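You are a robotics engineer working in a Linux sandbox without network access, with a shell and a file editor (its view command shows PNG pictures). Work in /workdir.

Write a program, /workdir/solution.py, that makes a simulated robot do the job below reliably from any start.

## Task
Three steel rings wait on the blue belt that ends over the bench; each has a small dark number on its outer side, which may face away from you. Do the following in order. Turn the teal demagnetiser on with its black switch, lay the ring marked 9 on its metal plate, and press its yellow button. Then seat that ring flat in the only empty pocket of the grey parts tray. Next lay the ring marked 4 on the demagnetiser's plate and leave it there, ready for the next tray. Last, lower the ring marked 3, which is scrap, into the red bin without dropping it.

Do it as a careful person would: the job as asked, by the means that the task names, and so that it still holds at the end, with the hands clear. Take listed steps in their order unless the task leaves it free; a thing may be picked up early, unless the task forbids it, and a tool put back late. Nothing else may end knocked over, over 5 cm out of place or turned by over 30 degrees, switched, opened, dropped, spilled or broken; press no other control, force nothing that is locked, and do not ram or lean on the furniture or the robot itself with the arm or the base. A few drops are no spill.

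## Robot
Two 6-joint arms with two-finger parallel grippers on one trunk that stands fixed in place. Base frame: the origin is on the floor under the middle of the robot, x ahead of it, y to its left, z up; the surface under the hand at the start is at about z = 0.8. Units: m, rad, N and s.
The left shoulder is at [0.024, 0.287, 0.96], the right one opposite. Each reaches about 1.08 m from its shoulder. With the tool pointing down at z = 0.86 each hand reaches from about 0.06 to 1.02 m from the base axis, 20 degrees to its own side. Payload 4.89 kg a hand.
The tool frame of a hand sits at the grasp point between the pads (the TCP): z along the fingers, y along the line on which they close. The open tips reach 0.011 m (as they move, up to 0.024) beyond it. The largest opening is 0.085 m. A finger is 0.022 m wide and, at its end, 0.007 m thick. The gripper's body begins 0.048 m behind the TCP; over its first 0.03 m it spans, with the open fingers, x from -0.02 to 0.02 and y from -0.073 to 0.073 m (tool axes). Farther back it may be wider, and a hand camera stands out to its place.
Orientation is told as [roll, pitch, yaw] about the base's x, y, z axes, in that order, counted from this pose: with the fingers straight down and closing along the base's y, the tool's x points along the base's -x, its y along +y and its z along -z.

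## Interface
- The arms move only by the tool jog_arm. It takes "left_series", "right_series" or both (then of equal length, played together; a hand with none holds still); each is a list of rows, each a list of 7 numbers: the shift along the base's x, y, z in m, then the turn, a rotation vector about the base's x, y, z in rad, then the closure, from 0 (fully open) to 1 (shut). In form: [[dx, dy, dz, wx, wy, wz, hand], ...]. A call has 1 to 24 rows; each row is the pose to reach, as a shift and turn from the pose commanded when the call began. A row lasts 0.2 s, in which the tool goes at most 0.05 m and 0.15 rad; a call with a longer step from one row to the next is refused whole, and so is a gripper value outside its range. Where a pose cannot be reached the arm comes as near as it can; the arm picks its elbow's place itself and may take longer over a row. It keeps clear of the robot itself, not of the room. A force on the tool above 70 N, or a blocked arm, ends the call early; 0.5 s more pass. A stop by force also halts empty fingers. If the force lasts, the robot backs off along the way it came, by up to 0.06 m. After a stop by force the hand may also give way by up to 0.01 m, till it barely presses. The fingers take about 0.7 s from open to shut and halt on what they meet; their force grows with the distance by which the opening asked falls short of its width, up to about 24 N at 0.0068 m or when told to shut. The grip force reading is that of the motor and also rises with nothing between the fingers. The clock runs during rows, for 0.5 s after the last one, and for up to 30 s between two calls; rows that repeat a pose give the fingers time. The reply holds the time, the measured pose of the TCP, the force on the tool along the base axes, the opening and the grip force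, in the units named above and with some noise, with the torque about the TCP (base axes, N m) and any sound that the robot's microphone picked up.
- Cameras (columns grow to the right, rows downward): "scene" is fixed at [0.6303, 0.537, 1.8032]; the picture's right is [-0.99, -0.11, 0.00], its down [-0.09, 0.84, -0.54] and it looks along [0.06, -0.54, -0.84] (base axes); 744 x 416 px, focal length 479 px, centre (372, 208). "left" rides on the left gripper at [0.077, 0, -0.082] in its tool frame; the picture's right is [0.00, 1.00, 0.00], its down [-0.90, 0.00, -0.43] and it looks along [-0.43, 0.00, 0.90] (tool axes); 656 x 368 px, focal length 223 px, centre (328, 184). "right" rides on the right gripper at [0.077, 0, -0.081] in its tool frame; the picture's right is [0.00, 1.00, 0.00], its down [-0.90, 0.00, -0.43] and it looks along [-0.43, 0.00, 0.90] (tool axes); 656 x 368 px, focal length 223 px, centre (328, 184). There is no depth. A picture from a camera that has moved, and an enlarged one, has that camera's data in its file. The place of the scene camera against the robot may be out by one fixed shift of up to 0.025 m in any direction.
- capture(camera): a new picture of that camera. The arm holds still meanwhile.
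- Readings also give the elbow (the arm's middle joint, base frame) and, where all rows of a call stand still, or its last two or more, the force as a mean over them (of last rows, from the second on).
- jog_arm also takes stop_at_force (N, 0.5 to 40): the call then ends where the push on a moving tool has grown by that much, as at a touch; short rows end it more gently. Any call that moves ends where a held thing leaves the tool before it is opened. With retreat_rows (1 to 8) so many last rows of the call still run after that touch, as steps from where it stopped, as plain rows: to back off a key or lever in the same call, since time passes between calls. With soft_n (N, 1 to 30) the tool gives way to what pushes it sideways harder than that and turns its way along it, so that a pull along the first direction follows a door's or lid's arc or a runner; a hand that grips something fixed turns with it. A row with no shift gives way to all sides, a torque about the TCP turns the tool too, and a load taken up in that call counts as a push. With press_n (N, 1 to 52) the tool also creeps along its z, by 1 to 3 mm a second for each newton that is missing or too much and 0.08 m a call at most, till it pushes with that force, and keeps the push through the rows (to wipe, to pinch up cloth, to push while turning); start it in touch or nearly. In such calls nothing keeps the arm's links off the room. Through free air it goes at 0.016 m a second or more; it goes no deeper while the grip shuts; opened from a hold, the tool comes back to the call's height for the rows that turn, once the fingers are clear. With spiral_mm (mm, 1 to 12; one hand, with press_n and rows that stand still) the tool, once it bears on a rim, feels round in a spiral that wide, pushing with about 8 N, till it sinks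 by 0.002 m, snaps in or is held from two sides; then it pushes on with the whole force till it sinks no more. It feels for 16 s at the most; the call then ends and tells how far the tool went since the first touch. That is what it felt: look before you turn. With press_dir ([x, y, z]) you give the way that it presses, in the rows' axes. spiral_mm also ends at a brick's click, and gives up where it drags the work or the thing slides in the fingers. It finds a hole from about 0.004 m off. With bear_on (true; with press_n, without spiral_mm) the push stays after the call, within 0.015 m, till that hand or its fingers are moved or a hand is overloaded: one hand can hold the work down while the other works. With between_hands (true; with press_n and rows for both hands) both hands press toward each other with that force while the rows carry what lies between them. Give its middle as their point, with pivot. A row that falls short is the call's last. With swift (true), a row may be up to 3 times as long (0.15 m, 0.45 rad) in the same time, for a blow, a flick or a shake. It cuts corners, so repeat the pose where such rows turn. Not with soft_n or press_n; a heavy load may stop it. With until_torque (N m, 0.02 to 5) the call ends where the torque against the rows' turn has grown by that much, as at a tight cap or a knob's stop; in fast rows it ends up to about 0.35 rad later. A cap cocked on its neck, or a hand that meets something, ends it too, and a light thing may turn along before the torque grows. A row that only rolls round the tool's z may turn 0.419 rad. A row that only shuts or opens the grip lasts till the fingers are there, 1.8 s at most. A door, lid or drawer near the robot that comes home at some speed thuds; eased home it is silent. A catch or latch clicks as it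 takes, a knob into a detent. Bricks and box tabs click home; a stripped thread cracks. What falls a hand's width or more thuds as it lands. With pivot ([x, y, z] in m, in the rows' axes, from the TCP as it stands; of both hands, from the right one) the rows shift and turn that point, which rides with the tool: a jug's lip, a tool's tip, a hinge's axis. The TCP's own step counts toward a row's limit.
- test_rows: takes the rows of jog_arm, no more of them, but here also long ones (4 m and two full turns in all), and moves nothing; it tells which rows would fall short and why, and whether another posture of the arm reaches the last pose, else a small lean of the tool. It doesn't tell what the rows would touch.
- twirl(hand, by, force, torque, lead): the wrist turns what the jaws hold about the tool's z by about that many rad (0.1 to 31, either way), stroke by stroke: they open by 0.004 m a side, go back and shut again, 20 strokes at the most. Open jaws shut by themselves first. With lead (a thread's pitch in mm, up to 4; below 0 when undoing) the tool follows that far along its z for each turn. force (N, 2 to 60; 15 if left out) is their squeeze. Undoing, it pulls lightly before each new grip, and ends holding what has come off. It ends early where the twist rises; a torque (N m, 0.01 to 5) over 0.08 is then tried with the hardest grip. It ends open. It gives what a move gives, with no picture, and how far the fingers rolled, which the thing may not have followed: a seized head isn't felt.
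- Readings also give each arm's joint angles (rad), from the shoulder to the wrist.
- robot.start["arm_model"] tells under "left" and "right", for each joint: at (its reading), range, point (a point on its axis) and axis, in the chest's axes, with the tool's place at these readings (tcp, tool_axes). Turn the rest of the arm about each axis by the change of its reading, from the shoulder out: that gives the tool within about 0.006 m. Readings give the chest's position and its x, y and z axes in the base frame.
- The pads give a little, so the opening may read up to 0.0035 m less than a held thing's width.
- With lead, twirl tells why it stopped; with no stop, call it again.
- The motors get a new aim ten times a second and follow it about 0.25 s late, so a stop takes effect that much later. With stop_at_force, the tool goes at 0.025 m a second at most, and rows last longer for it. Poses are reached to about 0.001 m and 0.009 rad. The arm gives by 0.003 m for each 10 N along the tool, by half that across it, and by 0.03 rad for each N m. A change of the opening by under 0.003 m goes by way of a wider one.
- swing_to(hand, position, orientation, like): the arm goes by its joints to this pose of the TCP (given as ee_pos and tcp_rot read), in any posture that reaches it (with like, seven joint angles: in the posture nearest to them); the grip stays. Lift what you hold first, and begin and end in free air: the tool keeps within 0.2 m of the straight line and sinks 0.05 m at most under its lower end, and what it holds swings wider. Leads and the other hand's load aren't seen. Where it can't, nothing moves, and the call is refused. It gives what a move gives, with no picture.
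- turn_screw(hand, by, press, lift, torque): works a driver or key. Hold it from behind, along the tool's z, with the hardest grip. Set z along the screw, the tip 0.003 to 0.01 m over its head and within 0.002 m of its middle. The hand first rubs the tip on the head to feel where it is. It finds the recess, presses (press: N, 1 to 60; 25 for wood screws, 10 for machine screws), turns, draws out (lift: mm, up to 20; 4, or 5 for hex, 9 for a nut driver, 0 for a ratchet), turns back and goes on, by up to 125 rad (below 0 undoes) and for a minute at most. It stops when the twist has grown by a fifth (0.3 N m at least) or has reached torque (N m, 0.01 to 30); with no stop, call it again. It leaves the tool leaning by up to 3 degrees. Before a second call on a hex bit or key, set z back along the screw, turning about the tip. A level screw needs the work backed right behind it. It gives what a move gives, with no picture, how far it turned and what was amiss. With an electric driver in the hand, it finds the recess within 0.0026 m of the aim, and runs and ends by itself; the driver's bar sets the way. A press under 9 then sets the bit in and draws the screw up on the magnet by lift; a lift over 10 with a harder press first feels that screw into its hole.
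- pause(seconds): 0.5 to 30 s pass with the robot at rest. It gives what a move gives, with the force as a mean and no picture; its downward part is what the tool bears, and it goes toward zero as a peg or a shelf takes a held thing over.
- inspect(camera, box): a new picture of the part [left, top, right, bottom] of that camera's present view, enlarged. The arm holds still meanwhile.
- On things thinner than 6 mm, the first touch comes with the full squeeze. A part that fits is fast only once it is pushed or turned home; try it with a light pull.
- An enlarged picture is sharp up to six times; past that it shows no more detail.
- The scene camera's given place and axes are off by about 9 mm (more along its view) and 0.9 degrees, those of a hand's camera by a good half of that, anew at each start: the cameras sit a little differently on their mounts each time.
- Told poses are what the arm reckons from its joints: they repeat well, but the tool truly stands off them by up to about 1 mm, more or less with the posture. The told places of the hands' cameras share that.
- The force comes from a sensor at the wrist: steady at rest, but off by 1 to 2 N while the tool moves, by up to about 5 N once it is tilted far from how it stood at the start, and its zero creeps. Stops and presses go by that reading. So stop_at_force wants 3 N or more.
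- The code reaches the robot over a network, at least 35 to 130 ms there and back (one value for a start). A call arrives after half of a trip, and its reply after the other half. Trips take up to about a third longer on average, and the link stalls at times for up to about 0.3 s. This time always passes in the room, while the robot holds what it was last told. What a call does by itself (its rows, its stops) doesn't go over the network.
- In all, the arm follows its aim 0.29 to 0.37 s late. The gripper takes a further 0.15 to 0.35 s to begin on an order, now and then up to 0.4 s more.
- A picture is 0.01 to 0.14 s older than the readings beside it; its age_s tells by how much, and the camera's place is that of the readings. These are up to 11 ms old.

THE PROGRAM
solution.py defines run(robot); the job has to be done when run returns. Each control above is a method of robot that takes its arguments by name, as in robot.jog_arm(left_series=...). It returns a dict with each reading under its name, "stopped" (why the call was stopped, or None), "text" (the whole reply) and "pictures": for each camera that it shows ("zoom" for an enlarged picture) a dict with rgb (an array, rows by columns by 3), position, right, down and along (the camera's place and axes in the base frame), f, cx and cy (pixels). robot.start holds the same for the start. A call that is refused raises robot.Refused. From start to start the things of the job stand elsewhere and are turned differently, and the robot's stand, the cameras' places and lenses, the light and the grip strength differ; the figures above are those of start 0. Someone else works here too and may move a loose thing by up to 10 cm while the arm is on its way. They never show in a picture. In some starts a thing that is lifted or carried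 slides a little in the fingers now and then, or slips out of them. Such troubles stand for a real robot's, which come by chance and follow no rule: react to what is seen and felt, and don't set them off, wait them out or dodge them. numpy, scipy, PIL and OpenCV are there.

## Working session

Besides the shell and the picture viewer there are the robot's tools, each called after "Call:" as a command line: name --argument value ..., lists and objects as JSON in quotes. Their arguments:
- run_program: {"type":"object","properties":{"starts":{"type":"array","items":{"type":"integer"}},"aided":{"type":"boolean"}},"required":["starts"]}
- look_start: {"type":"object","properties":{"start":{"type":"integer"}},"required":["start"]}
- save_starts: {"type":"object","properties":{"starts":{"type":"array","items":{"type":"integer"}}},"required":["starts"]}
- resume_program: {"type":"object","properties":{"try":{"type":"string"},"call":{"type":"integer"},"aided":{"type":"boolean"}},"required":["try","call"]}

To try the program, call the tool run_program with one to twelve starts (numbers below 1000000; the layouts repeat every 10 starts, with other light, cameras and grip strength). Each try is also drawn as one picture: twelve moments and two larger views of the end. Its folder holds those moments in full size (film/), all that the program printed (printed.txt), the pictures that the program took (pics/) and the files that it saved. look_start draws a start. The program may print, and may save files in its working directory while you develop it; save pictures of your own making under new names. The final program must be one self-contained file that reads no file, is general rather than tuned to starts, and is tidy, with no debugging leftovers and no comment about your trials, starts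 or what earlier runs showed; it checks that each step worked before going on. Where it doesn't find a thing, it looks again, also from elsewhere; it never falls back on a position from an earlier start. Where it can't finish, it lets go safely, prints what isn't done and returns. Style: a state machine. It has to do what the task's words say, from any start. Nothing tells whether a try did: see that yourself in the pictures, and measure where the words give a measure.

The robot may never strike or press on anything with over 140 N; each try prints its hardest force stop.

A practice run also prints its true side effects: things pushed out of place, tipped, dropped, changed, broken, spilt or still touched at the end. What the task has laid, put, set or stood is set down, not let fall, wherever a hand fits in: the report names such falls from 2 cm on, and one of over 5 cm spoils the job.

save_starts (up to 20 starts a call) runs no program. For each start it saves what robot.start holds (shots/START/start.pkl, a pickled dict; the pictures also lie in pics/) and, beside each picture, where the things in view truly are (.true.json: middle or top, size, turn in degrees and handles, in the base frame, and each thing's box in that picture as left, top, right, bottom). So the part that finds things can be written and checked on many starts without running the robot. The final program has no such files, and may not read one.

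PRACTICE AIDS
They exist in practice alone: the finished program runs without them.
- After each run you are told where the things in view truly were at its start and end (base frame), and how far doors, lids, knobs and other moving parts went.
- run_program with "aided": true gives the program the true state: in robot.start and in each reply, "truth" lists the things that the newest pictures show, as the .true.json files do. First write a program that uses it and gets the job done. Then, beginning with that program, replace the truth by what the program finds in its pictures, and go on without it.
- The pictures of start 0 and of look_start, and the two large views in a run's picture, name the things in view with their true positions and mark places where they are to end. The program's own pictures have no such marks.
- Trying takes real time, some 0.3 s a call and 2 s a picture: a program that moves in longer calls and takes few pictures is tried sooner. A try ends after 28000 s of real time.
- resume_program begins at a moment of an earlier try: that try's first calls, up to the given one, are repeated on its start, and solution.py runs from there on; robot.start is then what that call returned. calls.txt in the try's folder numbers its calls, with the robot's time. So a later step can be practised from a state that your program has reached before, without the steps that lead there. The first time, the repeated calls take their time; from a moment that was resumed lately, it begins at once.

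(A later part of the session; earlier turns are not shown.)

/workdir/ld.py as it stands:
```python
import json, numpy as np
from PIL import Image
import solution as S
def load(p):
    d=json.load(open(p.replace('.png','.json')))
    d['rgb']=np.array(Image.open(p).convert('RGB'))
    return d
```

```bash
cd /workdir && ls && wc -l src/*.py && cat mk.sh && cat an12.py
```

```text
an1.py
an10.py
an11.py
an12.py
an13.py
an14.py
an15.py
an16.py
an2.py
an3.py
an4.py
an5.py
an6.py
an7.pkl
an7.py
an8.py
an9.py
base.py
dbg.py
ed.py
fault.py
fault2.py
fault_keys.py
ld.py
mk.sh
mont.py
old010.py
pics
probe.py
runs
shots
slides.py
slides2.py
solution.py
src
src_010
start0
trace.txt
v
   84 src/10_head.py
   97 src/20_view.py
  200 src/30_ring.py
   80 src/35_digits.py
  262 src/40_things.py
  201 src/50_arm.py
  780 src/60_job.py
 1704 total
#!/bin/bash
cd /workdir; cat src/*.py > solution.py; [ "$1" = final ] || cat dbg.py >> solution.py; python3 -c "import solution"
import glob,sys,pickle,numpy as np
import solution as S, old010 as O
from ld import load
from multiprocessing import Pool
def work(f):
    d=load(f); v=S.View.of(d); vo=O.View.of(d)
    c=v.on_level(v.size/2,0.866)
    half=0.3 if 'zoom' not in f else min(0.3,0.7*np.hypot(*v.size)*np.linalg.norm(c-v.position)/v.f)
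    old=[r.top for r in O.find_rings(vo,O.Plan.around(c,half,0.0007))]
    new=[r.top for r in S.find_rings(v,S.Plan.around(c,half,0.0007))]
    tip=[(r.top,np.degrees(r.tilt)) for r in S.find_rings(v,S.Plan.around(c,half,0.0007),S.LEVEL+S.TIPPED)]
    return f,old,new,tip
fs=[f for s in sys.argv[1:] for f in sorted(glob.glob(f'runs/010_start{s}/pics/*.png')) if 'scene' not in f]
res=Pool(2).map(work,fs,4)
no=nn=0;dm=[]
for f,old,new,tip in res:
    no+=len(old);nn+=len(new)
    for o in old:
        d=min([np.linalg.norm(o-n) for n in new]+[9])
        if d>0.01: print('lost',f,o.round(3))
        else: dm.append(d)
    for t,a in tip:
        if min([np.linalg.norm(t-n) for n in old]+[9])>0.01: print('extra',f[5:],t.round(3),round(a))
print(len(fs),no,nn,np.percentile(dm,[50,90,99,100]))
```

```bash
cd /workdir && cat src/10_head.py src/20_view.py src/30_ring.py
```

```text
"""Demagnetise ring 9 and seat it in the tray, lay ring 4 on the plate, scrap ring 3.

A hand pose is [x, y, z, heading, lean]: heading is the way that the hand's camera side
faces, and lean tips the fingers that way about the (always level) closing line.
"""
import itertools
from dataclasses import dataclass, field

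import cv2
import numpy as np
from scipy import ndimage, optimize, spatial
from scipy.spatial.transform import Rotation

rad = np.radians
UP = np.array([0.0, 0.0, 1.0])

# Nominal heights of the work place; the cameras and the touch refine them.
BENCH_Z = 0.80
BELT_Z = BENCH_Z + 0.080
POCKET_Z = BENCH_Z + 0.005
CASE_Z = BENCH_Z + 0.047
PLATE_Z = BENCH_Z + 0.050
CARRY_Z = BENCH_Z + 0.175

# Shapes of the things.
RING_R, RING_H = 0.040, 0.026
HOLE_R, HOLE_CIRCLE = 0.0022, 0.0341
HOLE_ANGLES = rad([-30.0, 30.0, 90.0, 150.0, 210.0])
HOLES = HOLE_CIRCLE * np.c_[np.cos(HOLE_ANGLES), np.sin(HOLE_ANGLES), np.zeros(5)]
POCKET_PITCH = 0.093
BIN_SIZE = np.array([0.235, 0.150, 0.125])

# The gripper.
MAX_OPENING = 0.085
CAMERA_IN_TOOL = np.array([0.077, 0.0, -0.082])
CAMERA_AXES_IN_TOOL = np.array([[0.0, -0.903, -0.429], [1.0, 0.0, 0.0], [0.0, -0.429, 0.903]])


class Trouble(Exception):
    """A step did not work out; it may be tried again."""


def turn(vector):
    return Rotation.from_rotvec(vector).as_matrix()


def unit(angle):
    return np.array([np.cos(angle), np.sin(angle), 0.0])


def bearing(vector):
    return float(np.arctan2(vector[1], vector[0]))


def wrap(angle, period=2 * np.pi):
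    return (angle + period / 2) % period - period / 2


def gap(a, b):
    """Level distance between two places."""
    return float(np.hypot(a[0] - b[0], a[1] - b[1]))


def fit_similarity(model, seen):
    """The complex factor and shift that map the model's points best onto the seen ones."""
    centred = model - model.mean()
    factor = np.vdot(centred, seen) / np.vdot(centred, centred)
    return factor, seen.mean() - factor * model.mean()


def make_pose(place, heading, lean=0.0):
    return np.array([place[0], place[1], place[2], heading, lean], float)


def raised(pose, z):
    return np.array([pose[0], pose[1], z, pose[3], pose[4]])


def tool_axes(pose):
    ahead, c, s = unit(pose[3]), np.cos(pose[4]), np.sin(pose[4])
    x, z = c * ahead + s * UP, s * ahead - c * UP
    return np.column_stack([x, np.cross(z, x), z])


# ---------------------------------------------------------------- pictures

@dataclass
class View:
    """A picture with its pinhole camera; the columns of axes are right, down and along."""
    rgb: np.ndarray
    position: np.ndarray
    axes: np.ndarray
    f: float
    centre: np.ndarray

    @classmethod
    def of(cls, picture):
        axes = np.column_stack([picture[k] for k in ("right", "down", "along")]).astype(float)
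        u, _, vt = np.linalg.svd(axes)
        return cls(np.asarray(picture["rgb"], np.uint8), np.array(picture["position"], float), u @ vt,
                   float(picture["f"]), np.array([picture["cx"], picture["cy"]], float) - 0.5)

    def remounted(self, mount):
        """The same picture with the camera shifted and turned on its mount."""
        return View(self.rgb, self.position + self.axes @ mount[:3], self.axes @ turn(mount[3:]),
                    self.f, self.centre)

    @property
    def size(self):
        return np.array(self.rgb.shape[1::-1])

    def local(self, points):
        return (np.asarray(points, float) - self.position) @ self.axes

    def project(self, points):
        local = self.local(points)
        return self.centre + self.f * local[..., :2] / np.maximum(local[..., 2:], 1e-3)

    def on_level(self, pixels, z):
        pixels = np.asarray(pixels, float)
        rays = np.concatenate([(pixels - self.centre) / self.f, np.ones_like(pixels[..., :1])], -1)
        rays = rays @ self.axes.T
        return self.position + rays * (z - self.position[2]) / np.minimum(rays[..., 2:], -1e-3)

    def shows(self, points, margin=0):
        pixels = self.project(points)
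        return np.all((pixels >= margin) & (pixels <= self.size - 1 - margin), axis=-1)

    def grey(self):
        return self.rgb.astype(np.float32).mean(axis=2)

    def sample(self, image, points):
        """Values of an image of this view at a 2D array of points; zero outside the frame."""
        pixels = np.clip(self.project(points), -10, 5000).astype(np.float32)
        return cv2.remap(image, pixels[..., 0], pixels[..., 1], cv2.INTER_LINEAR)


class Plan:
    """A level grid on which pictures are redrawn as seen from straight above."""

    def __init__(self, low, high, z, step):
        self.low, self.z, self.step = np.array(low[:2], float), z, step
        x, y = np.meshgrid(np.arange(low[0], high[0], step), np.arange(low[1], high[1], step))
        self.points = np.stack([x, y, np.full_like(x, z)], -1)

    @classmethod
    def around(cls, place, half, step):
        return cls(place[:2] - half, place[:2] + half, place[2], step)

    def place(self, cell):
        """The place of a (column, row) cell."""
        return np.append(self.low + np.asarray(cell, float) * self.step, self.z)


def disc(radius):
    size = 2 * int(round(radius)) + 1
    return cv2.getStructuringElement(cv2.MORPH_ELLIPSE, (size, size))


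def hue_mask(rgb, low, high, saturation, value=30):
    """Pixels with a hue from low up to high degrees, once the picture's colour cast is taken out."""
    smooth = cv2.GaussianBlur(rgb.astype(np.float32), (0, 0), 0.7)
    some = smooth[::4, ::4].reshape(-1, 3)
    greys = some[(np.ptp(some, axis=1) < 0.22 * some.max(axis=1)) & (some.max(axis=1) > 70)]
    if len(greys) > 0.1 * len(some):
        smooth /= np.median(greys / greys.mean(axis=1, keepdims=True), axis=0)
    hue, strength, brightness = cv2.split(cv2.cvtColor(smooth, cv2.COLOR_RGB2HSV))
    within = (hue - low) % 360 <= (high - low) % 360
    return (within & (strength >= saturation) & (brightness >= value)).astype(np.uint8)


def blobs(mask):
    """The connected parts of a mask as arrays of (column, row) cells, the largest first."""
    labels, _ = ndimage.label(mask)
    parts = []
    for number, window in enumerate(ndimage.find_objects(labels), 1):
        cells = np.argwhere(labels[window] == number)[:, ::-1] + (window[1].start, window[0].start)
        parts.append(cells.astype(np.float32))
    return sorted(parts, key=len, reverse=True)


# ---------------------------------------------------------------- rings

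LEVEL = np.eye(3)
TIPS = [turn(rad([a, b, 0])) for a, b in itertools.product(range(-42, 43, 7), repeat=2) if np.hypot(a, b) < 45]


@dataclass
class Sighting:
    """A ring's pose: the middle of its top face and its axes, z being that face's normal."""
    top: np.ndarray
    axes: np.ndarray

    @property
    def middle(self):
        return self.top - self.axes[:, 2] * RING_H / 2

    @property
    def yaw(self):
        return bearing(self.axes[:, 0])

    @property
    def tilt(self):
        return float(np.arccos(np.clip(self.axes[2, 2], -1, 1)))

    def pitch(self, heading):
        """How far the face's normal is tipped toward this heading."""
        return float(np.arctan2(self.axes[:, 2] @ unit(heading), self.axes[2, 2]))

    def points(self, local):
        return self.top + local @ self.axes.T

    def wall(self, angles, depth, radius=RING_R):
        """Points at these angles round the ring, so far under its top face."""
        angles, depth, radius = np.broadcast_arrays(angles, depth, radius)
        return self.points(np.stack([radius * np.cos(angles), radius * np.sin(angles), -depth], -1))


def dark_spots(view, plan):
    """Places on the plan that look like the black holes in a ring's top face."""
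    grey = view.grey()
    scale = view.f * plan.step / max(view.local(plan.points.mean(axis=(0, 1)))[2], 0.05)
    if scale > 1.5:
        grey = cv2.GaussianBlur(grey, (0, 0), 0.4 * scale)
    flat = cv2.GaussianBlur(view.sample(grey, plan.points), (0, 0), 0.0006 / plan.step)
    reach = 1.5 * HOLE_R / plan.step
    round_about = np.sort([np.roll(flat, (round(reach * np.sin(a)), round(reach * np.cos(a))), (0, 1))
                           for a in np.arange(8) * np.pi / 4], axis=0)
    contrast = (round_about[1] - flat) / (round_about[1] + 12)
    contrast = cv2.GaussianBlur(np.maximum(contrast, 0), (0, 0), 0.0007 / plan.step)
    peaks = np.argwhere((contrast > 0.16) & (contrast == cv2.dilate(contrast, disc(0.004 / plan.step))))
    peaks = peaks[np.argsort(-contrast[tuple(peaks.T)])[:400]]
    return plan.points[tuple(peaks.T)]


def hole_patterns(view, spots, tips, least):
    """Rough ring poses, lying like one of the tips, of which at least so many holes fall on the spots.

    Yields each with the numbers of those holes and their pixels, the best pose first.
    """
    model, found = HOLES[:, 0] + 1j * HOLES[:, 1], {}
    for axes in tips:
        rays = (spots - view.position) @ axes
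        depths = np.maximum(-rays[:, 2], 0.02)
        flat = (rays[:, 0] + 1j * rays[:, 1]) / depths
        tree = spatial.KDTree(np.c_[flat.real, flat.imag])
        spacing = np.abs(flat[:, None] - flat) * depths[:, None] / HOLE_CIRCLE
        first, second = np.nonzero((spacing > 0.8) & (spacing < 1.25))
        for k in (1,) if least == len(HOLES) else range(len(HOLES) - 1):
            twist = (flat[second] - flat[first]) / (model[k + 1] - model[k])
            expected = flat[first, None] + twist[:, None] * (model - model[k])
            misses, nearest = tree.query(np.stack([expected.real, expected.imag], -1))
            misses = np.minimum(misses * depths[first, None], 0.008)
            nearest[misses > 0.0045] = -1
            for row in np.nonzero(np.sum(nearest >= 0, axis=1) >= least)[0]:
                key, score = tuple(nearest[row]), misses[row].sum()
                if key not in found or score < found[key][0]:
                    found[key] = score, axes, flat, nearest[row]
    for _, axes, flat, nearest in sorted(found.values(), key=lambda item: item[0]):
        which = np.nonzero(nearest >= 0)[0]
        twist, middle = fit_similarity(model[which], flat[nearest[which]])
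        top = view.position + axes @ [middle.real, middle.imag, -1.0] / abs(twist)
        yield Sighting(top, axes @ turn(UP * np.angle(twist))), which, view.project(spots[nearest[which]])


def fit_holes(view, which, pixels, guess, stiffness):
    """The pose that puts these holes on these pixels; stiffness holds its tilt near the guess."""
    def pose(v):
        return Sighting(guess.top + v[:3], guess.axes @ turn(v[3:]))

    metres = view.local(guess.top)[2] / view.f

    def misses(v):
        miss = (view.project(pose(v).points(HOLES[which])) - pixels).ravel() * metres
        return np.append(miss, stiffness * v[3:5]) * 1000

    fit = optimize.least_squares(misses, np.zeros(6), method="lm")
    return pose(fit.x), float(np.abs(fit.fun[:-2]).max()) / 1000


def centre_holes(view, grey, ring):
    """Which holes show plainly near where this pose has them, and their exact pixels."""
    span = np.linspace(-0.004, 0.004, 33)
    patch = np.stack([*np.meshgrid(span, span), np.zeros((33, 33))], -1)
    radius = np.linalg.norm(patch, axis=-1)
    which, pixels = [], []
    for k, hole in enumerate(HOLES):
        points = ring.points(hole + patch)
        if not view.shows(points[::32, ::32]).all():
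            continue
        values = view.sample(grey, points)
        core = np.percentile(values[radius < 0.002], 20)
        rim = np.percentile(values[(radius > 0.0028) & (radius < 0.0038)], 35)
        if rim - core < 0.25 * (rim + 12):
            continue
        weight = np.clip((rim - values) / (rim - core) * 2.5 - 1.0, 0, 1) * (radius < 0.0034)
        if 0.4 < weight.sum() * (span[1] - span[0]) ** 2 / (np.pi * HOLE_R ** 2) < 1.5:
            which.append(k)
            pixels.append(view.project(np.tensordot(weight, points, 2) / weight.sum()))
    return which, np.array(pixels)


def outline_share(view, grey, ring):
    """The share of the top face's outer edge that shows as an edge in the picture."""
    angles = np.linspace(0, 2 * np.pi, 72, endpoint=False)[:, None]
    points = ring.wall(angles, 0.0005, RING_R + np.linspace(-0.002, 0.002, 9))
    values = view.sample(grey, points)[view.shows(points).all(axis=1)]
    if len(values) < 36:
        return 0.0
    return float(np.mean(np.ptp(values, axis=1) > 0.12 * (values.max(axis=1) + 30)))


def roughness(view, grey, ring):
    """How much the shade varies from point to point round the top face, between its holes."""
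    angles = rad(np.arange(0.0, 360.0, 3.0))
    points = ring.wall(angles[np.abs(wrap(angles[:, None] - HOLE_ANGLES)).min(axis=1) > rad(7)], 0.0, 0.0365)
    return float(np.abs(np.diff(np.log(view.sample(grey, points[view.shows(points)][None]) + 12))).mean())


def settle_ring(view, grey, rough, which, pixels):
    """Sharpen a rough pose on the holes; None if no ring is there."""
    ring, miss = fit_holes(view, which, pixels, rough, 0.004)
    if miss > 0.002:
        return None
    pixel = view.local(ring.top)[2] / view.f
    for _ in range(3):
        which, pixels = centre_holes(view, grey, ring)
        if len(which) < 4:
            return None
        ring, miss = fit_holes(view, which, pixels, ring, 0.002 if pixel < 0.0005 else 0.02)
    if miss > 0.0003 + 0.4 * pixel or outline_share(view, grey, ring) < 0.7 or roughness(view, grey, ring) > 0.12:
        return None
    if len(which) == len(HOLES):
        return ring
    # Four holes fit more than one pose: it has to lie as supposed, with no hole where the ring has none.
    blank = view.sample(grey, ring.wall(rad([[-90.0, -98.0, -82.0]]), 0.0, HOLE_CIRCLE))[0]
    as_supposed = ring.axes[:, 2] @ rough.axes[:, 2] > np.cos(rad(12))
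    return ring if as_supposed and blank[0] > 0.5 * blank[1:].min() else None


def find_rings(view, plan, likely=LEVEL, any_tip=False):
    """Yield the rings near the plan's level that lie about as is likely, then those tipped any way."""
    spots, grey, rings = dark_spots(view, plan), view.grey(), []
    if len(spots) < 4:
        return
    for tips, least in [([likely], 4), (TIPS if any_tip else [], 5)]:
        for rough, which, pixels in itertools.islice(hole_patterns(view, spots, tips, least), 80):
            if any(gap(*view.on_level(view.project([ring.top, rough.top]), plan.z)) < 0.03 for ring in rings):
                continue
            ring = settle_ring(view, grey, rough, which, pixels)
            if ring is not None:
                rings.append(ring)
                yield ring


def merged(better, others):
    """The better sightings, and those of the others that are of further rings."""
    return better + [ring for ring in others if all(gap(ring.top, known.top) > 0.04 for known in better)]


def fit_mount(tracks):
    """A hand camera's error on its mount, from level rings that it saw from several poses.

    Each track lists (view, sighting) of one ring, both by the camera's told place.
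    Gives the error and the typical misfit that remains.
    """
    def misses(mount):
        out = []
        for track in tracks:
            tops = []
            for view, ring in track:
                true = view.remounted(mount)
                tops.append(true.position + true.axes @ view.local(ring.top))
                out.append((true.axes @ view.axes.T @ ring.axes[:, 2])[:2] / rad(1.0))
            out.append((tops - np.mean(tops, axis=0)).ravel() / 0.0004)
        return np.concatenate(out + [mount[:3] / 0.005, mount[3:] / rad(0.5)])

    fit = optimize.least_squares(misses, np.zeros(6), x_scale=0.005, loss="soft_l1")
    return fit.x, float(np.sqrt(np.mean(fit.fun ** 2)))
```

```bash
cd /workdir && cat src/35_digits.py src/40_things.py src/50_arm.py
```

```text
# ---------------------------------------------------------------- the numbers on the rings

# Pen strokes of upright hand-written digits, in mm to the right and downward.
STROKES = {
    3: [[(-3.6, -7.4), (-1.9, -8.9), (0.3, -9.6), (2.3, -8.9), (3.2, -6.9), (2.8, -4.9), (1.0, -2.6), (-0.7, -0.9),
         (1.3, 0.9), (3.2, 3.1), (3.7, 5.4), (2.8, 8.1), (0.5, 9.6), (-1.7, 9.1), (-3.5, 7.4)]],
    4: [[(0.7, -9.0), (-4.0, 2.7), (4.2, 2.7)], [(2.0, -3.7), (1.7, 9.0)]],
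    9: [[(3.4, -6.1), (0.9, -7.9), (-1.4, -7.9), (-3.0, -5.9), (-3.0, -2.6), (-1.4, -0.6), (0.7, -0.9), (2.4, -3.4),
         (3.4, -6.1), (2.2, -2.1), (0.1, 3.1), (-1.9, 6.4), (-3.5, 7.9)]],
}
WALL_STEP = 0.0005
WALL_ANGLES = np.linspace(0, 2 * np.pi, round(2 * np.pi * RING_R / WALL_STEP), endpoint=False)
WALL_DEPTHS = np.arange(0.001, RING_H - 0.002, WALL_STEP)
GLYPH_WIDTH, GLYPH_HEIGHT = 35, 42
SECTORS = np.arange(72) * 2 * np.pi / 72


def glyphs(digit):
    """Pictures of a digit in several slants and sizes, on the grid of the unrolled wall."""
    fine = 4
    middle = np.array([GLYPH_WIDTH, GLYPH_HEIGHT]) * fine / 2
    for slant, wide, tall in itertools.product((0.0, 0.15, 0.3, 0.45), (1.0, 1.2), (0.9, 1.0)):
        canvas = np.zeros((GLYPH_HEIGHT * fine, GLYPH_WIDTH * fine), np.uint8)
        for stroke in STROKES[digit]:
            line = np.array(stroke) @ [[wide, 0], [-slant * tall, tall]] * 0.001 / WALL_STEP * fine + middle
            cv2.polylines(canvas, [np.round(line).astype(np.int32)], False, 255, 2 * fine)
        small = cv2.resize(canvas, (GLYPH_WIDTH, GLYPH_HEIGHT), interpolation=cv2.INTER_AREA)
        yield cv2.GaussianBlur(small.astype(np.float32), (0, 0), 1.1)


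GLYPHS = {digit: list(glyphs(digit)) for digit in STROKES}


def facing(ring, angles, eye):
    """How squarely the wall faces the eye at these angles: 1 head-on, 0 edge-on."""
    points = ring.wall(angles, RING_H / 2)
    sight = eye - points
    return np.sum((points - ring.middle) * sight, axis=-1) / RING_R / np.linalg.norm(sight, axis=-1)


def digit_likeness(view, ring):
    """For each digit, how well the best place on the ring's visible wall resembles it."""
    start = bearing(ring.axes.T @ (view.position - ring.top)) + np.pi
    angles = start + WALL_ANGLES
    points = ring.wall(angles[None, :], WALL_DEPTHS[:, None])
    usable = np.nonzero((facing(ring, angles, view.position) > 0.15) & view.shows(points).all(axis=0))[0]
    if len(usable) < GLYPH_WIDTH:
        return dict.fromkeys(GLYPHS, 0.0)
    points = points[:, usable[0]:usable[-1] + 1]
    wall = np.log(cv2.GaussianBlur(view.sample(cv2.GaussianBlur(view.grey(), (0, 0), 0.6), points), (0, 0), 0.6) + 8)
    ink = cv2.GaussianBlur(np.minimum(cv2.morphologyEx(wall, cv2.MORPH_BLACKHAT, disc(4)), 0.5), (0, 0), 0.8)
    return {digit: max(float(cv2.matchTemplate(ink, glyph, cv2.TM_CCOEFF_NORMED).max()) for glyph in variants)
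            for digit, variants in GLYPHS.items()}


def behind_fingers(view, pixels):
    """Whether the open fingers may cover these pixels of a hand camera's whole picture."""
    aside = np.abs(pixels[..., 0] - view.centre[0]) / view.f
    below = (pixels[..., 1] - view.centre[1]) / view.f
    return below > np.interp(aside, [0.32, 0.34, 0.56, 0.80, 1.50], [0.74, 0.06, 0.06, 0.32, 0.48])


def past_fingers(view, points):
    return view.shows(points, 6) & ~behind_fingers(view, view.project(points))


def legible_sectors(view, ring, others):
    """The sectors of a ring's wall in which this view would show a whole digit well."""
    if not past_fingers(view, ring.wall(SECTORS[::6, None], np.array([0.0, RING_H]))).all():
        return np.zeros(len(SECTORS), bool)
    sharp = facing(ring, SECTORS, view.position) > max(0.3, view.local(ring.top)[2])
    feet = ring.wall(SECTORS, RING_H - 0.003)
    for other in others:
        rays = view.position - feet
        rise = max(other.top[2] - feet[0, 2], 0.0) / rays[:, 2:]
        for share in (0.5, 1.0):
            sharp &= np.linalg.norm((feet + share * rise * rays - other.top)[:, :2], axis=1) > RING_R
    return ndimage.minimum_filter1d(sharp, 5, mode="wrap")


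# ---------------------------------------------------------------- the other things

def teal(rgb):
    return hue_mask(rgb, 145, 195, 0.14)


def blue(rgb):
    return hue_mask(rgb, 212, 250, 0.52, 45)


def red(rgb):
    return hue_mask(rgb, 335, 18, 0.33)


def yellow(rgb):
    return hue_mask(rgb, 35, 70, 0.35, 90)


def coloured_patch(view, colour, z, least_area):
    """The middle of the largest patch of a colour on the bench, or None."""
    plan = Plan((0.15, -0.7), (1.1, 0.6), z, 0.004)
    parts = blobs(view.sample(colour(view.rgb), plan.points))
    if not parts or len(parts[0]) * plan.step ** 2 < least_area:
        return None
    return plan.place(cv2.minAreaRect(parts[0])[0])


@dataclass
class Block:
    """An upright box that the gripper has to keep out of; its place is the middle of its top."""
    top: np.ndarray
    heading: float
    half: tuple
    rounding: float = 0.0

    def distance(self, points):
        local = np.abs((points - self.top) @ turn(UP * self.heading)[:, :2]) - self.half
        aside = np.linalg.norm(np.maximum(local, 0), axis=-1) + np.minimum(local.max(axis=-1), 0) - self.rounding
        return np.maximum(aside, points[..., 2] - self.top[2])


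@dataclass
class Belt:
    """The blue belt: the middle of its near end, and the way from there along it."""
    end: np.ndarray
    heading: float
    half_width = 0.06

    def place(self, along, aside=0.0, above=0.0):
        return self.end + along * unit(self.heading) + aside * unit(self.heading + np.pi / 2) + above * UP

    def local(self, place):
        return (place[:3] - self.end) @ turn(UP * self.heading)

    def carries(self, ring):
        along, aside, above = self.local(ring.top)
        return along > 0 and abs(aside) < self.half_width and abs(above - RING_H) < 0.02

    def blocks(self):
        """Its body, its end stop and the two posts of its light barrier."""
        posts = [Block(self.place(0.03, side * 0.077, 0.021), self.heading, (0.014, 0.007)) for side in (-1, 1)]
        return [Block(self.place(0.6, 0, -0.002), self.heading, (0.6, 0.07)),
                Block(self.place(-0.009, 0, 0.015), self.heading, (0.005, 0.072)), *posts]


def find_belt(view):
    """The blue strip of the belt's width that lies over the bench, or None."""
    plan = Plan((0.3, -0.7), (1.0, 0.5), BELT_Z, 0.003)
    points = plan.points[view.sample(blue(view.rgb), plan.points) > 0]
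    if len(points) * plan.step ** 2 < 0.012:
        return None
    edges = np.arange(-1.5, 1.5, 0.002)
    half = round(Belt.half_width / 0.002)
    window = np.r_[-2 * np.ones(8), np.ones(2 * half), -2 * np.ones(8)]

    def best_strip(heading):
        score = np.convolve(np.histogram(points @ unit(heading + np.pi / 2), edges)[0], window, "same")
        return score.max(), heading, edges[score.argmax()]

    score, heading, aside = max(best_strip(heading) for heading in rad(np.arange(-45, 45.5, 0.5)))
    along = points[np.abs(points @ unit(heading + np.pi / 2) - aside) < Belt.half_width] @ unit(heading)
    if score * plan.step ** 2 < 0.012 or np.ptp(along) < 0.25:
        return None
    end = (np.sort(along)[12] - 0.005) * unit(heading) + aside * unit(heading + np.pi / 2) + BELT_Z * UP
    return Belt(end, heading)


@dataclass
class Demagnetiser:
    plate: np.ndarray
    button: np.ndarray
    switch: np.ndarray
    button_height = 0.014
    handle_height = 0.030
    throw = rad(-60)

    @property
    def off_bearing(self):
        """The way that the switch points when it is off."""
        return bearing(self.switch - self.plate) - np.pi / 2

    @property
    def display(self):
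        """The middle of the figures on the gauss display."""
        return self.switch + 0.059 * unit(self.off_bearing) + 0.008 * unit(self.off_bearing + np.pi / 2)

    def blocks(self):
        middle = self.plate + 0.045 * unit(self.off_bearing + np.pi / 2)
        return [Block(middle - 0.002 * UP, self.off_bearing, (0.085, 0.12)),
                Block(self.switch + self.handle_height * UP, 0.0, (0, 0), 0.018),
                Block(self.button + self.button_height * UP, 0.0, (0, 0), 0.015)]


def find_button(view, near):
    """The foot of the yellow button, or None."""
    plan = Plan.around(np.append(near[:2], CASE_Z + Demagnetiser.button_height - 0.002), 0.16, 0.001)
    for part in blobs(view.sample(yellow(view.rgb), plan.points)):
        (_, _), sides, _ = cv2.minAreaRect(part)
        if 0.014 < min(sides) * plan.step and max(sides) * plan.step < 0.034:
            return np.append(plan.place(part.mean(axis=0))[:2], CASE_Z)
    return None


def find_knob(view, near, half, step):
    """The foot of the switch, found as a black disc in a bright bezel on the teal case, or None."""
    plan = Plan.around(np.append(near[:2], CASE_Z + 0.006), half, step)
    grey = view.sample(view.grey(), plan.points)
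    case = view.sample(teal(view.rgb), plan.points).astype(np.float32)
    if not case.any():
        return None
    shade = np.clip(grey / np.median(grey[case > 0]), 0.65, 1.35)
    span = np.arange(-round(0.022 / step), round(0.022 / step) + 1) * step
    radius = np.hypot(*np.meshgrid(span, span))
    pattern = np.select([radius < 0.0143, radius < 0.0166], [-1.0, 1.0]).astype(np.float32)
    match = cv2.matchTemplate(shade, pattern, cv2.TM_CCOEFF_NORMED)
    surround = ((radius > 0.019) & (radius < 0.022)).astype(np.float32)
    match[cv2.matchTemplate(case, surround / surround.sum(), cv2.TM_CCORR) < 0.3] = 0
    _, score, _, corner = cv2.minMaxLoc(match)
    return np.append(plan.place(np.add(corner, len(span) // 2))[:2], CASE_Z) if score > 0.4 else None


def find_demagnetiser(view, near):
    """The plate, found as the large gap in the teal case, and the controls; or None."""
    plan = Plan.around(np.append(near[:2], PLATE_Z), 0.22, 0.001)
    case = view.sample(teal(view.rgb), plan.points)
    parts = blobs(cv2.morphologyEx(case, cv2.MORPH_CLOSE, disc(3)))
    button = find_button(view, near)
    if not parts or button is None:
        return None
    whole = cv2.fillConvexPoly(np.zeros_like(case), cv2.convexHull(parts[0].astype(np.int32)), 1)
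    plates = blobs(cv2.morphologyEx(whole & (1 - case), cv2.MORPH_OPEN, disc(25)))
    switch = find_knob(view, button, 0.09, 0.001)
    if not plates or switch is None:
        return None
    middle, sides, _ = cv2.minAreaRect(plates[0])
    if not 0.105 < min(sides) * plan.step <= max(sides) * plan.step < 0.15:
        return None
    return Demagnetiser(plan.place(middle), button, switch)


def switch_bearing(view, foot):
    """The way that the white line on the switch's handle points, or None."""
    angles = rad(np.arange(0.0, 360.0, 2.0))
    rays = np.array([unit(a) for a in angles])[:, None, :] * np.linspace(0.005, 0.010, 11)[:, None]
    bright = view.sample(view.grey(), foot + Demagnetiser.handle_height * UP + rays).mean(axis=1)
    if bright.max() < 1.6 * np.median(bright):
        return None
    weight = np.maximum(bright - (bright.max() + np.median(bright)) / 2, 0)
    return float(np.angle(weight @ np.exp(1j * angles)))


def display_figures(view, demagnetiser):
    """The dark marks on the part of the display that holds the figures."""
    across, along = np.meshgrid(np.arange(-0.010, 0.010, 0.0004), np.arange(-0.018, 0.018, 0.0004))
    offsets = np.stack([across, along, np.zeros_like(along)], -1) @ turn(UP * demagnetiser.off_bearing).T
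    grey = np.log(view.sample(cv2.GaussianBlur(view.grey(), (0, 0), 1.0), demagnetiser.display + offsets) + 8)
    return cv2.GaussianBlur(cv2.morphologyEx(grey, cv2.MORPH_BLACKHAT, disc(5)), (0, 0), 0.8)


def same_figures(first, second):
    return cv2.matchTemplate(first, second[4:-4, 4:-4], cv2.TM_CCOEFF_NORMED).max() > 0.88


@dataclass
class Tray:
    """The middle of the empty pocket's floor, the way its walls run and the rings in the others."""
    pocket: np.ndarray
    heading: float
    rings: list


def find_tray(rings):
    """The one free place in the two by three grid that five of these rings stand on, or None."""
    level = [ring for ring in rings if abs(ring.top[2] - POCKET_Z - RING_H) < 0.015 and ring.tilt < rad(6)]
    for five in itertools.combinations(level, 5):
        spots = np.array([complex(*ring.top[:2]) for ring in five])
        steps = (spots[:, None] - spots).ravel()
        steps = steps[np.abs(np.abs(steps) - POCKET_PITCH) < 0.012]
        if len(steps) < 10:
            continue
        step = POCKET_PITCH * np.exp(1j * np.angle(np.sum(steps ** 4)) / 4)
        cells = np.round((spots - spots[0]) / step)
        free = [complex(i, j) for i in range(int(cells.real.min()), int(cells.real.max()) + 1)
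                for j in range(int(cells.imag.min()), int(cells.imag.max()) + 1) if complex(i, j) not in cells]
        step, origin = fit_similarity(cells, spots)
        if len(free) == 1 and np.abs(origin + step * cells - spots).max() < 0.007:
            pocket = origin + step * free[0]
            return Tray(np.array([pocket.real, pocket.imag, POCKET_Z]), float(np.angle(step)), list(five))
    return None


@dataclass
class Bin:
    """The red bin: the middle of its foot and the way to its low front wall."""
    foot: np.ndarray
    heading: float
    front_height = 0.065
    floor_height = 0.004

    def panels(self):
        """The corners of its floor and of its four walls."""
        corners = np.array([[1, 1, 0], [-1, 1, 0], [-1, -1, 0], [1, -1, 0]]) * BIN_SIZE / 2
        heights = [BIN_SIZE[2]] * 3 + [self.front_height]
        walls = [[a, b, b + h * UP, a + h * UP] for a, b, h in zip(corners, np.roll(corners, -1, 0), heights)]
        return self.foot + np.array([corners, *walls]) @ turn(UP * self.heading).T

    def block(self):
        return Block(self.foot + BIN_SIZE[2] * UP, self.heading, BIN_SIZE[:2] / 2)

    def holds(self, place):
        return self.block().distance(place) < 0


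def find_bin(view, near, hidden):
    """Fit the bin's outline to the red in a picture, leaving out the hidden pixels; None if it won't fit."""
    seen = cv2.morphologyEx(red(view.rgb), cv2.MORPH_CLOSE, disc(2)) & ~hidden
    worth = np.where(hidden, 0, np.where(seen, 1, -1)).astype(np.float32)

    def cover(v):
        mask = np.zeros_like(seen)
        for panel in view.project(Bin(np.array([v[0], v[1], BENCH_Z]), v[2]).panels()):
            cv2.fillConvexPoly(mask, np.round(np.clip(panel, -3000, 3000) * 16).astype(np.int32), 1, shift=4)
        return mask

    def misfit(v):
        return -cv2.mean(worth, cover(v))[0] * cv2.countNonZero(cover(v))

    def refine(start, size):
        simplex = start + np.vstack([np.zeros(3), np.diag([size, size, 8 * size])])
        return optimize.minimize(misfit, start, method="Nelder-Mead",
                                 options={"initial_simplex": simplex, "xatol": size / 40, "fatol": 30})

    rough = min((refine(np.array([near[0], near[1], heading]), 0.04) for heading in np.arange(6) * np.pi / 3),
                key=lambda fit: fit.fun).x
    best = min((refine(rough + [0, 0, flip], 0.008) for flip in (0, np.pi)), key=lambda fit: fit.fun).x
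    covered = cover(best) & ~hidden
    both = np.count_nonzero(covered & seen)
    if both < 2500 or both < 0.9 * np.count_nonzero(covered) or both < 0.8 * len(blobs(seen)[0]):
        return None
    return Bin(np.array([best[0], best[1], BENCH_Z]), best[2])


# ---------------------------------------------------------------- arms

LEAST_BEND, EASY_BEND = 0.22, 0.40
LEAST_WRIST_Z, EASY_WRIST_Z = BENCH_Z + 0.14, BENCH_Z + 0.185


class Chain:
    """An arm's kinematics, to tell beforehand which poses it reaches."""

    def __init__(self, model, chest):
        self.used = [i for i, (low, high) in enumerate(model["range"]) if high > low]
        self.rest = np.array(model["at"])[self.used]
        self.points = np.array(model["point"])[self.used] + chest
        self.axes = np.array(model["axis"])[self.used]
        self.tcp = np.array(model["tcp"]) + chest
        self.tool = np.array(model["tool_axes"]).T
        self.low, self.high = np.array(model["range"])[self.used].T
        self.base = self.points[0]
        self.sense = self.axes[0, 2]

    def forward(self, joints):
        """The tool's place and axes, and each joint's point and axis."""
        spins = Rotation.from_rotvec(self.axes * (joints - self.rest)[:, None]).as_matrix()
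        axes, shift, points, lines = np.eye(3), np.zeros(3), [], []
        for point, line, spin in zip(self.points, self.axes, spins):
            points.append(axes @ point + shift)
            lines.append(axes @ line)
            axes = axes @ spin
            shift = points[-1] - axes @ point
        return axes @ self.tcp + shift, axes @ self.tool, np.array(points), np.array(lines)

    def solve(self, pose, joints, margin=0.01):
        """The joint angles near these for a pose, so far within their limits; or None."""
        wanted = tool_axes(pose)
        for _ in range(25):
            tcp, axes, points, lines = self.forward(joints)
            error = np.append(pose[:3] - tcp, 0.3 * Rotation.from_matrix(wanted @ axes.T).as_rotvec())
            if np.linalg.norm(error) < 5e-4:
                return joints if np.all((joints > self.low + margin) & (joints < self.high - margin)) else None
            jacobian = np.vstack([np.cross(lines, tcp - points).T, 0.3 * lines.T])
            step = np.linalg.solve(jacobian.T @ jacobian + 1e-5 * np.eye(6), jacobian.T @ error)
            joints = joints + step * min(1.0, 0.5 / np.abs(step).max())
            joints[2] = max(joints[2], 0.05)
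        return None

    def azimuth(self, place):
        """The bearing of the arm's plane when the hand is at this place."""
        offset = (self.tcp - self.base) @ self.axes[1]
        return bearing(place[:2] - self.base[:2]) - np.arcsin(np.clip(offset / gap(place, self.base), -1, 1))

    def unwound(self, pose):
        """The pose with its heading counted the way that the wrist can turn to it."""
        azimuth = self.azimuth(pose)
        return make_pose(pose, azimuth + (pose[3] - azimuth) % (2 * np.pi), pose[4])

    def posture(self, pose):
        """How far the elbow is still bent at a pose, and how high the wrist is; zeros if out of reach."""
        pose = self.unwound(pose)
        azimuth = self.azimuth(pose)
        roll = self.sense * (azimuth + np.pi - pose[3])
        joints = self.solve(pose, np.array([self.sense * azimuth, 0.3, 1.5, 1.7, 1.57, roll]), 0.06)
        return (0.0, 0.0) if joints is None else (joints[2], self.forward(joints)[2][3, 2])

    def follows(self, poses, joints):
        """Whether the arm can go in straight lines through these poses."""
        for a, b in zip(poses, poses[1:]):
            for share in np.linspace(0, 1, 2 + int(stride(a, b) / 0.08))[1:]:
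                joints = self.solve(a + share * (b - a), joints)
                if joints is None:
                    return False
        return True


def stride(a, b):
    """The length of a move, a turn counting as the shift that takes equally long."""
    return max(np.linalg.norm(b[:3] - a[:3]), np.hypot(*(b[3:] - a[3:])) / 3)


class Hand:
    """One arm with its gripper and its camera."""

    def __init__(self, robot, side):
        self.robot, self.side = robot, side
        self.reading = robot.start
        self.chain = Chain(robot.start["arm_model"][side], np.array(robot.start["chest position"]))
        self.closure = 0.0
        self.mount = np.zeros(6)
        self.calibrated = False
        self.frame = View.of(robot.start["pictures"][side])

    def read(self, name):
        return np.array(self.reading[f"{self.side}_{name}"], float)

    @property
    def joints(self):
        return self.read("joint angles")[self.chain.used]

    @property
    def axes(self):
        return Rotation.from_euler("xyz", self.read("tcp_rot")).as_matrix() @ np.diag([-1.0, 1.0, -1.0])

    @property
    def pose(self):
        axes, joints = self.axes, self.joints
        heading = bearing(axes[:, 1]) + np.pi / 2
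        by_joints = self.chain.sense * (joints[0] - joints[5]) + np.pi
        lean = np.arctan2(axes[:, 2] @ unit(heading), -axes[2, 2])
        return make_pose(self.read("ee_pos"), by_joints + wrap(heading - by_joints), lean)

    def jog(self, poses, **options):
        """Play these poses as rows; gives why the call was stopped, or None."""
        place, axes = self.read("ee_pos"), self.axes
        rows = [[*(pose[:3] - place), *Rotation.from_matrix(tool_axes(pose) @ axes.T).as_rotvec(), self.closure]
                for pose in poses]
        self.reading = self.robot.jog_arm(**{f"{self.side}_series": np.array(rows).tolist()}, **options)
        return self.reading["stopped"]

    def line(self, goal, step=0.04, **options):
        """Go straight to a pose, setting off and arriving gently; gives why it stopped, or None."""
        start = self.pose
        goal = self.chain.unwound(goal)
        pieces = int(np.ceil(max(stride(start, goal) / (18 * step), abs(goal[3] - start[3]) / 2.6, 1e-6)))
        for piece in range(1, pieces + 1):
            a, b = self.pose, start + (goal - start) * piece / pieces
            count = max(1, int(np.ceil(stride(a, b) / step)))
            pace = np.ones(count) if options or count < 2 else np.r_[0.33, 0.67, np.ones(count - 1), 0.67, 0.33]
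            stopped = self.jog([a + share * (b - a) for share in np.cumsum(pace) / pace.sum()], **options)
            if stopped:
                return stopped
        return None

    def move(self, goal, step=0.04):
        """A straight move through free air, which has to arrive."""
        stopped = self.line(goal, step)
        if stopped or np.linalg.norm(self.pose[:3] - goal[:3]) > 0.006:
            raise Trouble(f"the {self.side} hand did not get to its pose ({stopped})")

    def route(self, goal):
        """Poses that lead to the goal at a clear height, drawing the arm in to turn if need be."""
        start, goal = self.pose, self.chain.unwound(goal)
        first, last = (raised(pose, max(pose[2], CARRY_Z)) for pose in (start, goal))

        def drawn_in(pose, radius):
            out = gap(pose, self.chain.base)
            place = pose[:3] - unit(bearing(pose[:3] - self.chain.base)) * (out - np.clip(out, 0.5, radius))
            return make_pose(place, pose[3] + self.chain.azimuth(place) - self.chain.azimuth(pose), pose[4])

        detours = [[]]
        for radius in (0.85, 0.68):
            a, b = drawn_in(first, radius), drawn_in(last, radius)
            detours += [[b], [a], [a, b]]
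        for detour in detours:
            poses = [start, first, *detour, last, goal]
            if self.chain.follows(poses, self.joints):
                return [b for a, b in zip(poses, poses[1:]) if stride(a, b) > 5e-4]
        return None

    def can_go(self, goal):
        return self.chain.posture(goal)[0] > LEAST_BEND and self.route(goal) is not None

    def travel(self, goal, step=0.04):
        poses = self.route(goal)
        if poses is None:
            raise Trouble(f"the {self.side} hand finds no way to {np.round(goal, 2)}")
        for pose in poses:
            self.move(pose, step)

    def set_opening(self, opening):
        self.closure = float(np.clip(1 - opening / MAX_OPENING, 0, 1))
        self.reading = self.robot.jog_arm(**{f"{self.side}_series": [[0.0] * 6 + [self.closure]] * 2})

    def look(self):
        picture = self.robot.capture(camera=self.side)["pictures"][self.side]
        return View.of(picture).remounted(self.mount)

    def camera_at(self, pose):
        """The view that the camera would have at this pose, without a picture of its own."""
        axes = tool_axes(pose)
        return View(self.frame.rgb, pose[:3] + axes @ CAMERA_IN_TOOL, axes @ CAMERA_AXES_IN_TOOL,
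                    self.frame.f, self.frame.centre).remounted(self.mount)

    def zoom(self, place, half):
        """An enlarged picture of a level square of this half width round a place, or None."""
        view = self.camera_at(self.pose)
        box = enlarging_box(view, place, half)
        if box is None:
            return None
        return View.of(self.robot.inspect(camera=self.side, box=box)["pictures"]["zoom"]).remounted(self.mount)


def enlarging_box(view, place, half):
    """The part of a picture that holds a ring-high disc with this top and radius, or None."""
    rim = place + half * np.array([unit(a) for a in np.arange(12) * np.pi / 6])
    pixels = view.project(np.vstack([rim, rim - UP * RING_H]))
    low = np.clip(np.floor(pixels.min(axis=0)), 0, view.size)
    high = np.clip(np.ceil(pixels.max(axis=0)), 0, view.size)
    if not view.shows(place) or np.min(high - low) < 12:
        return None
    return [int(v) for v in (*low, *high)]
```

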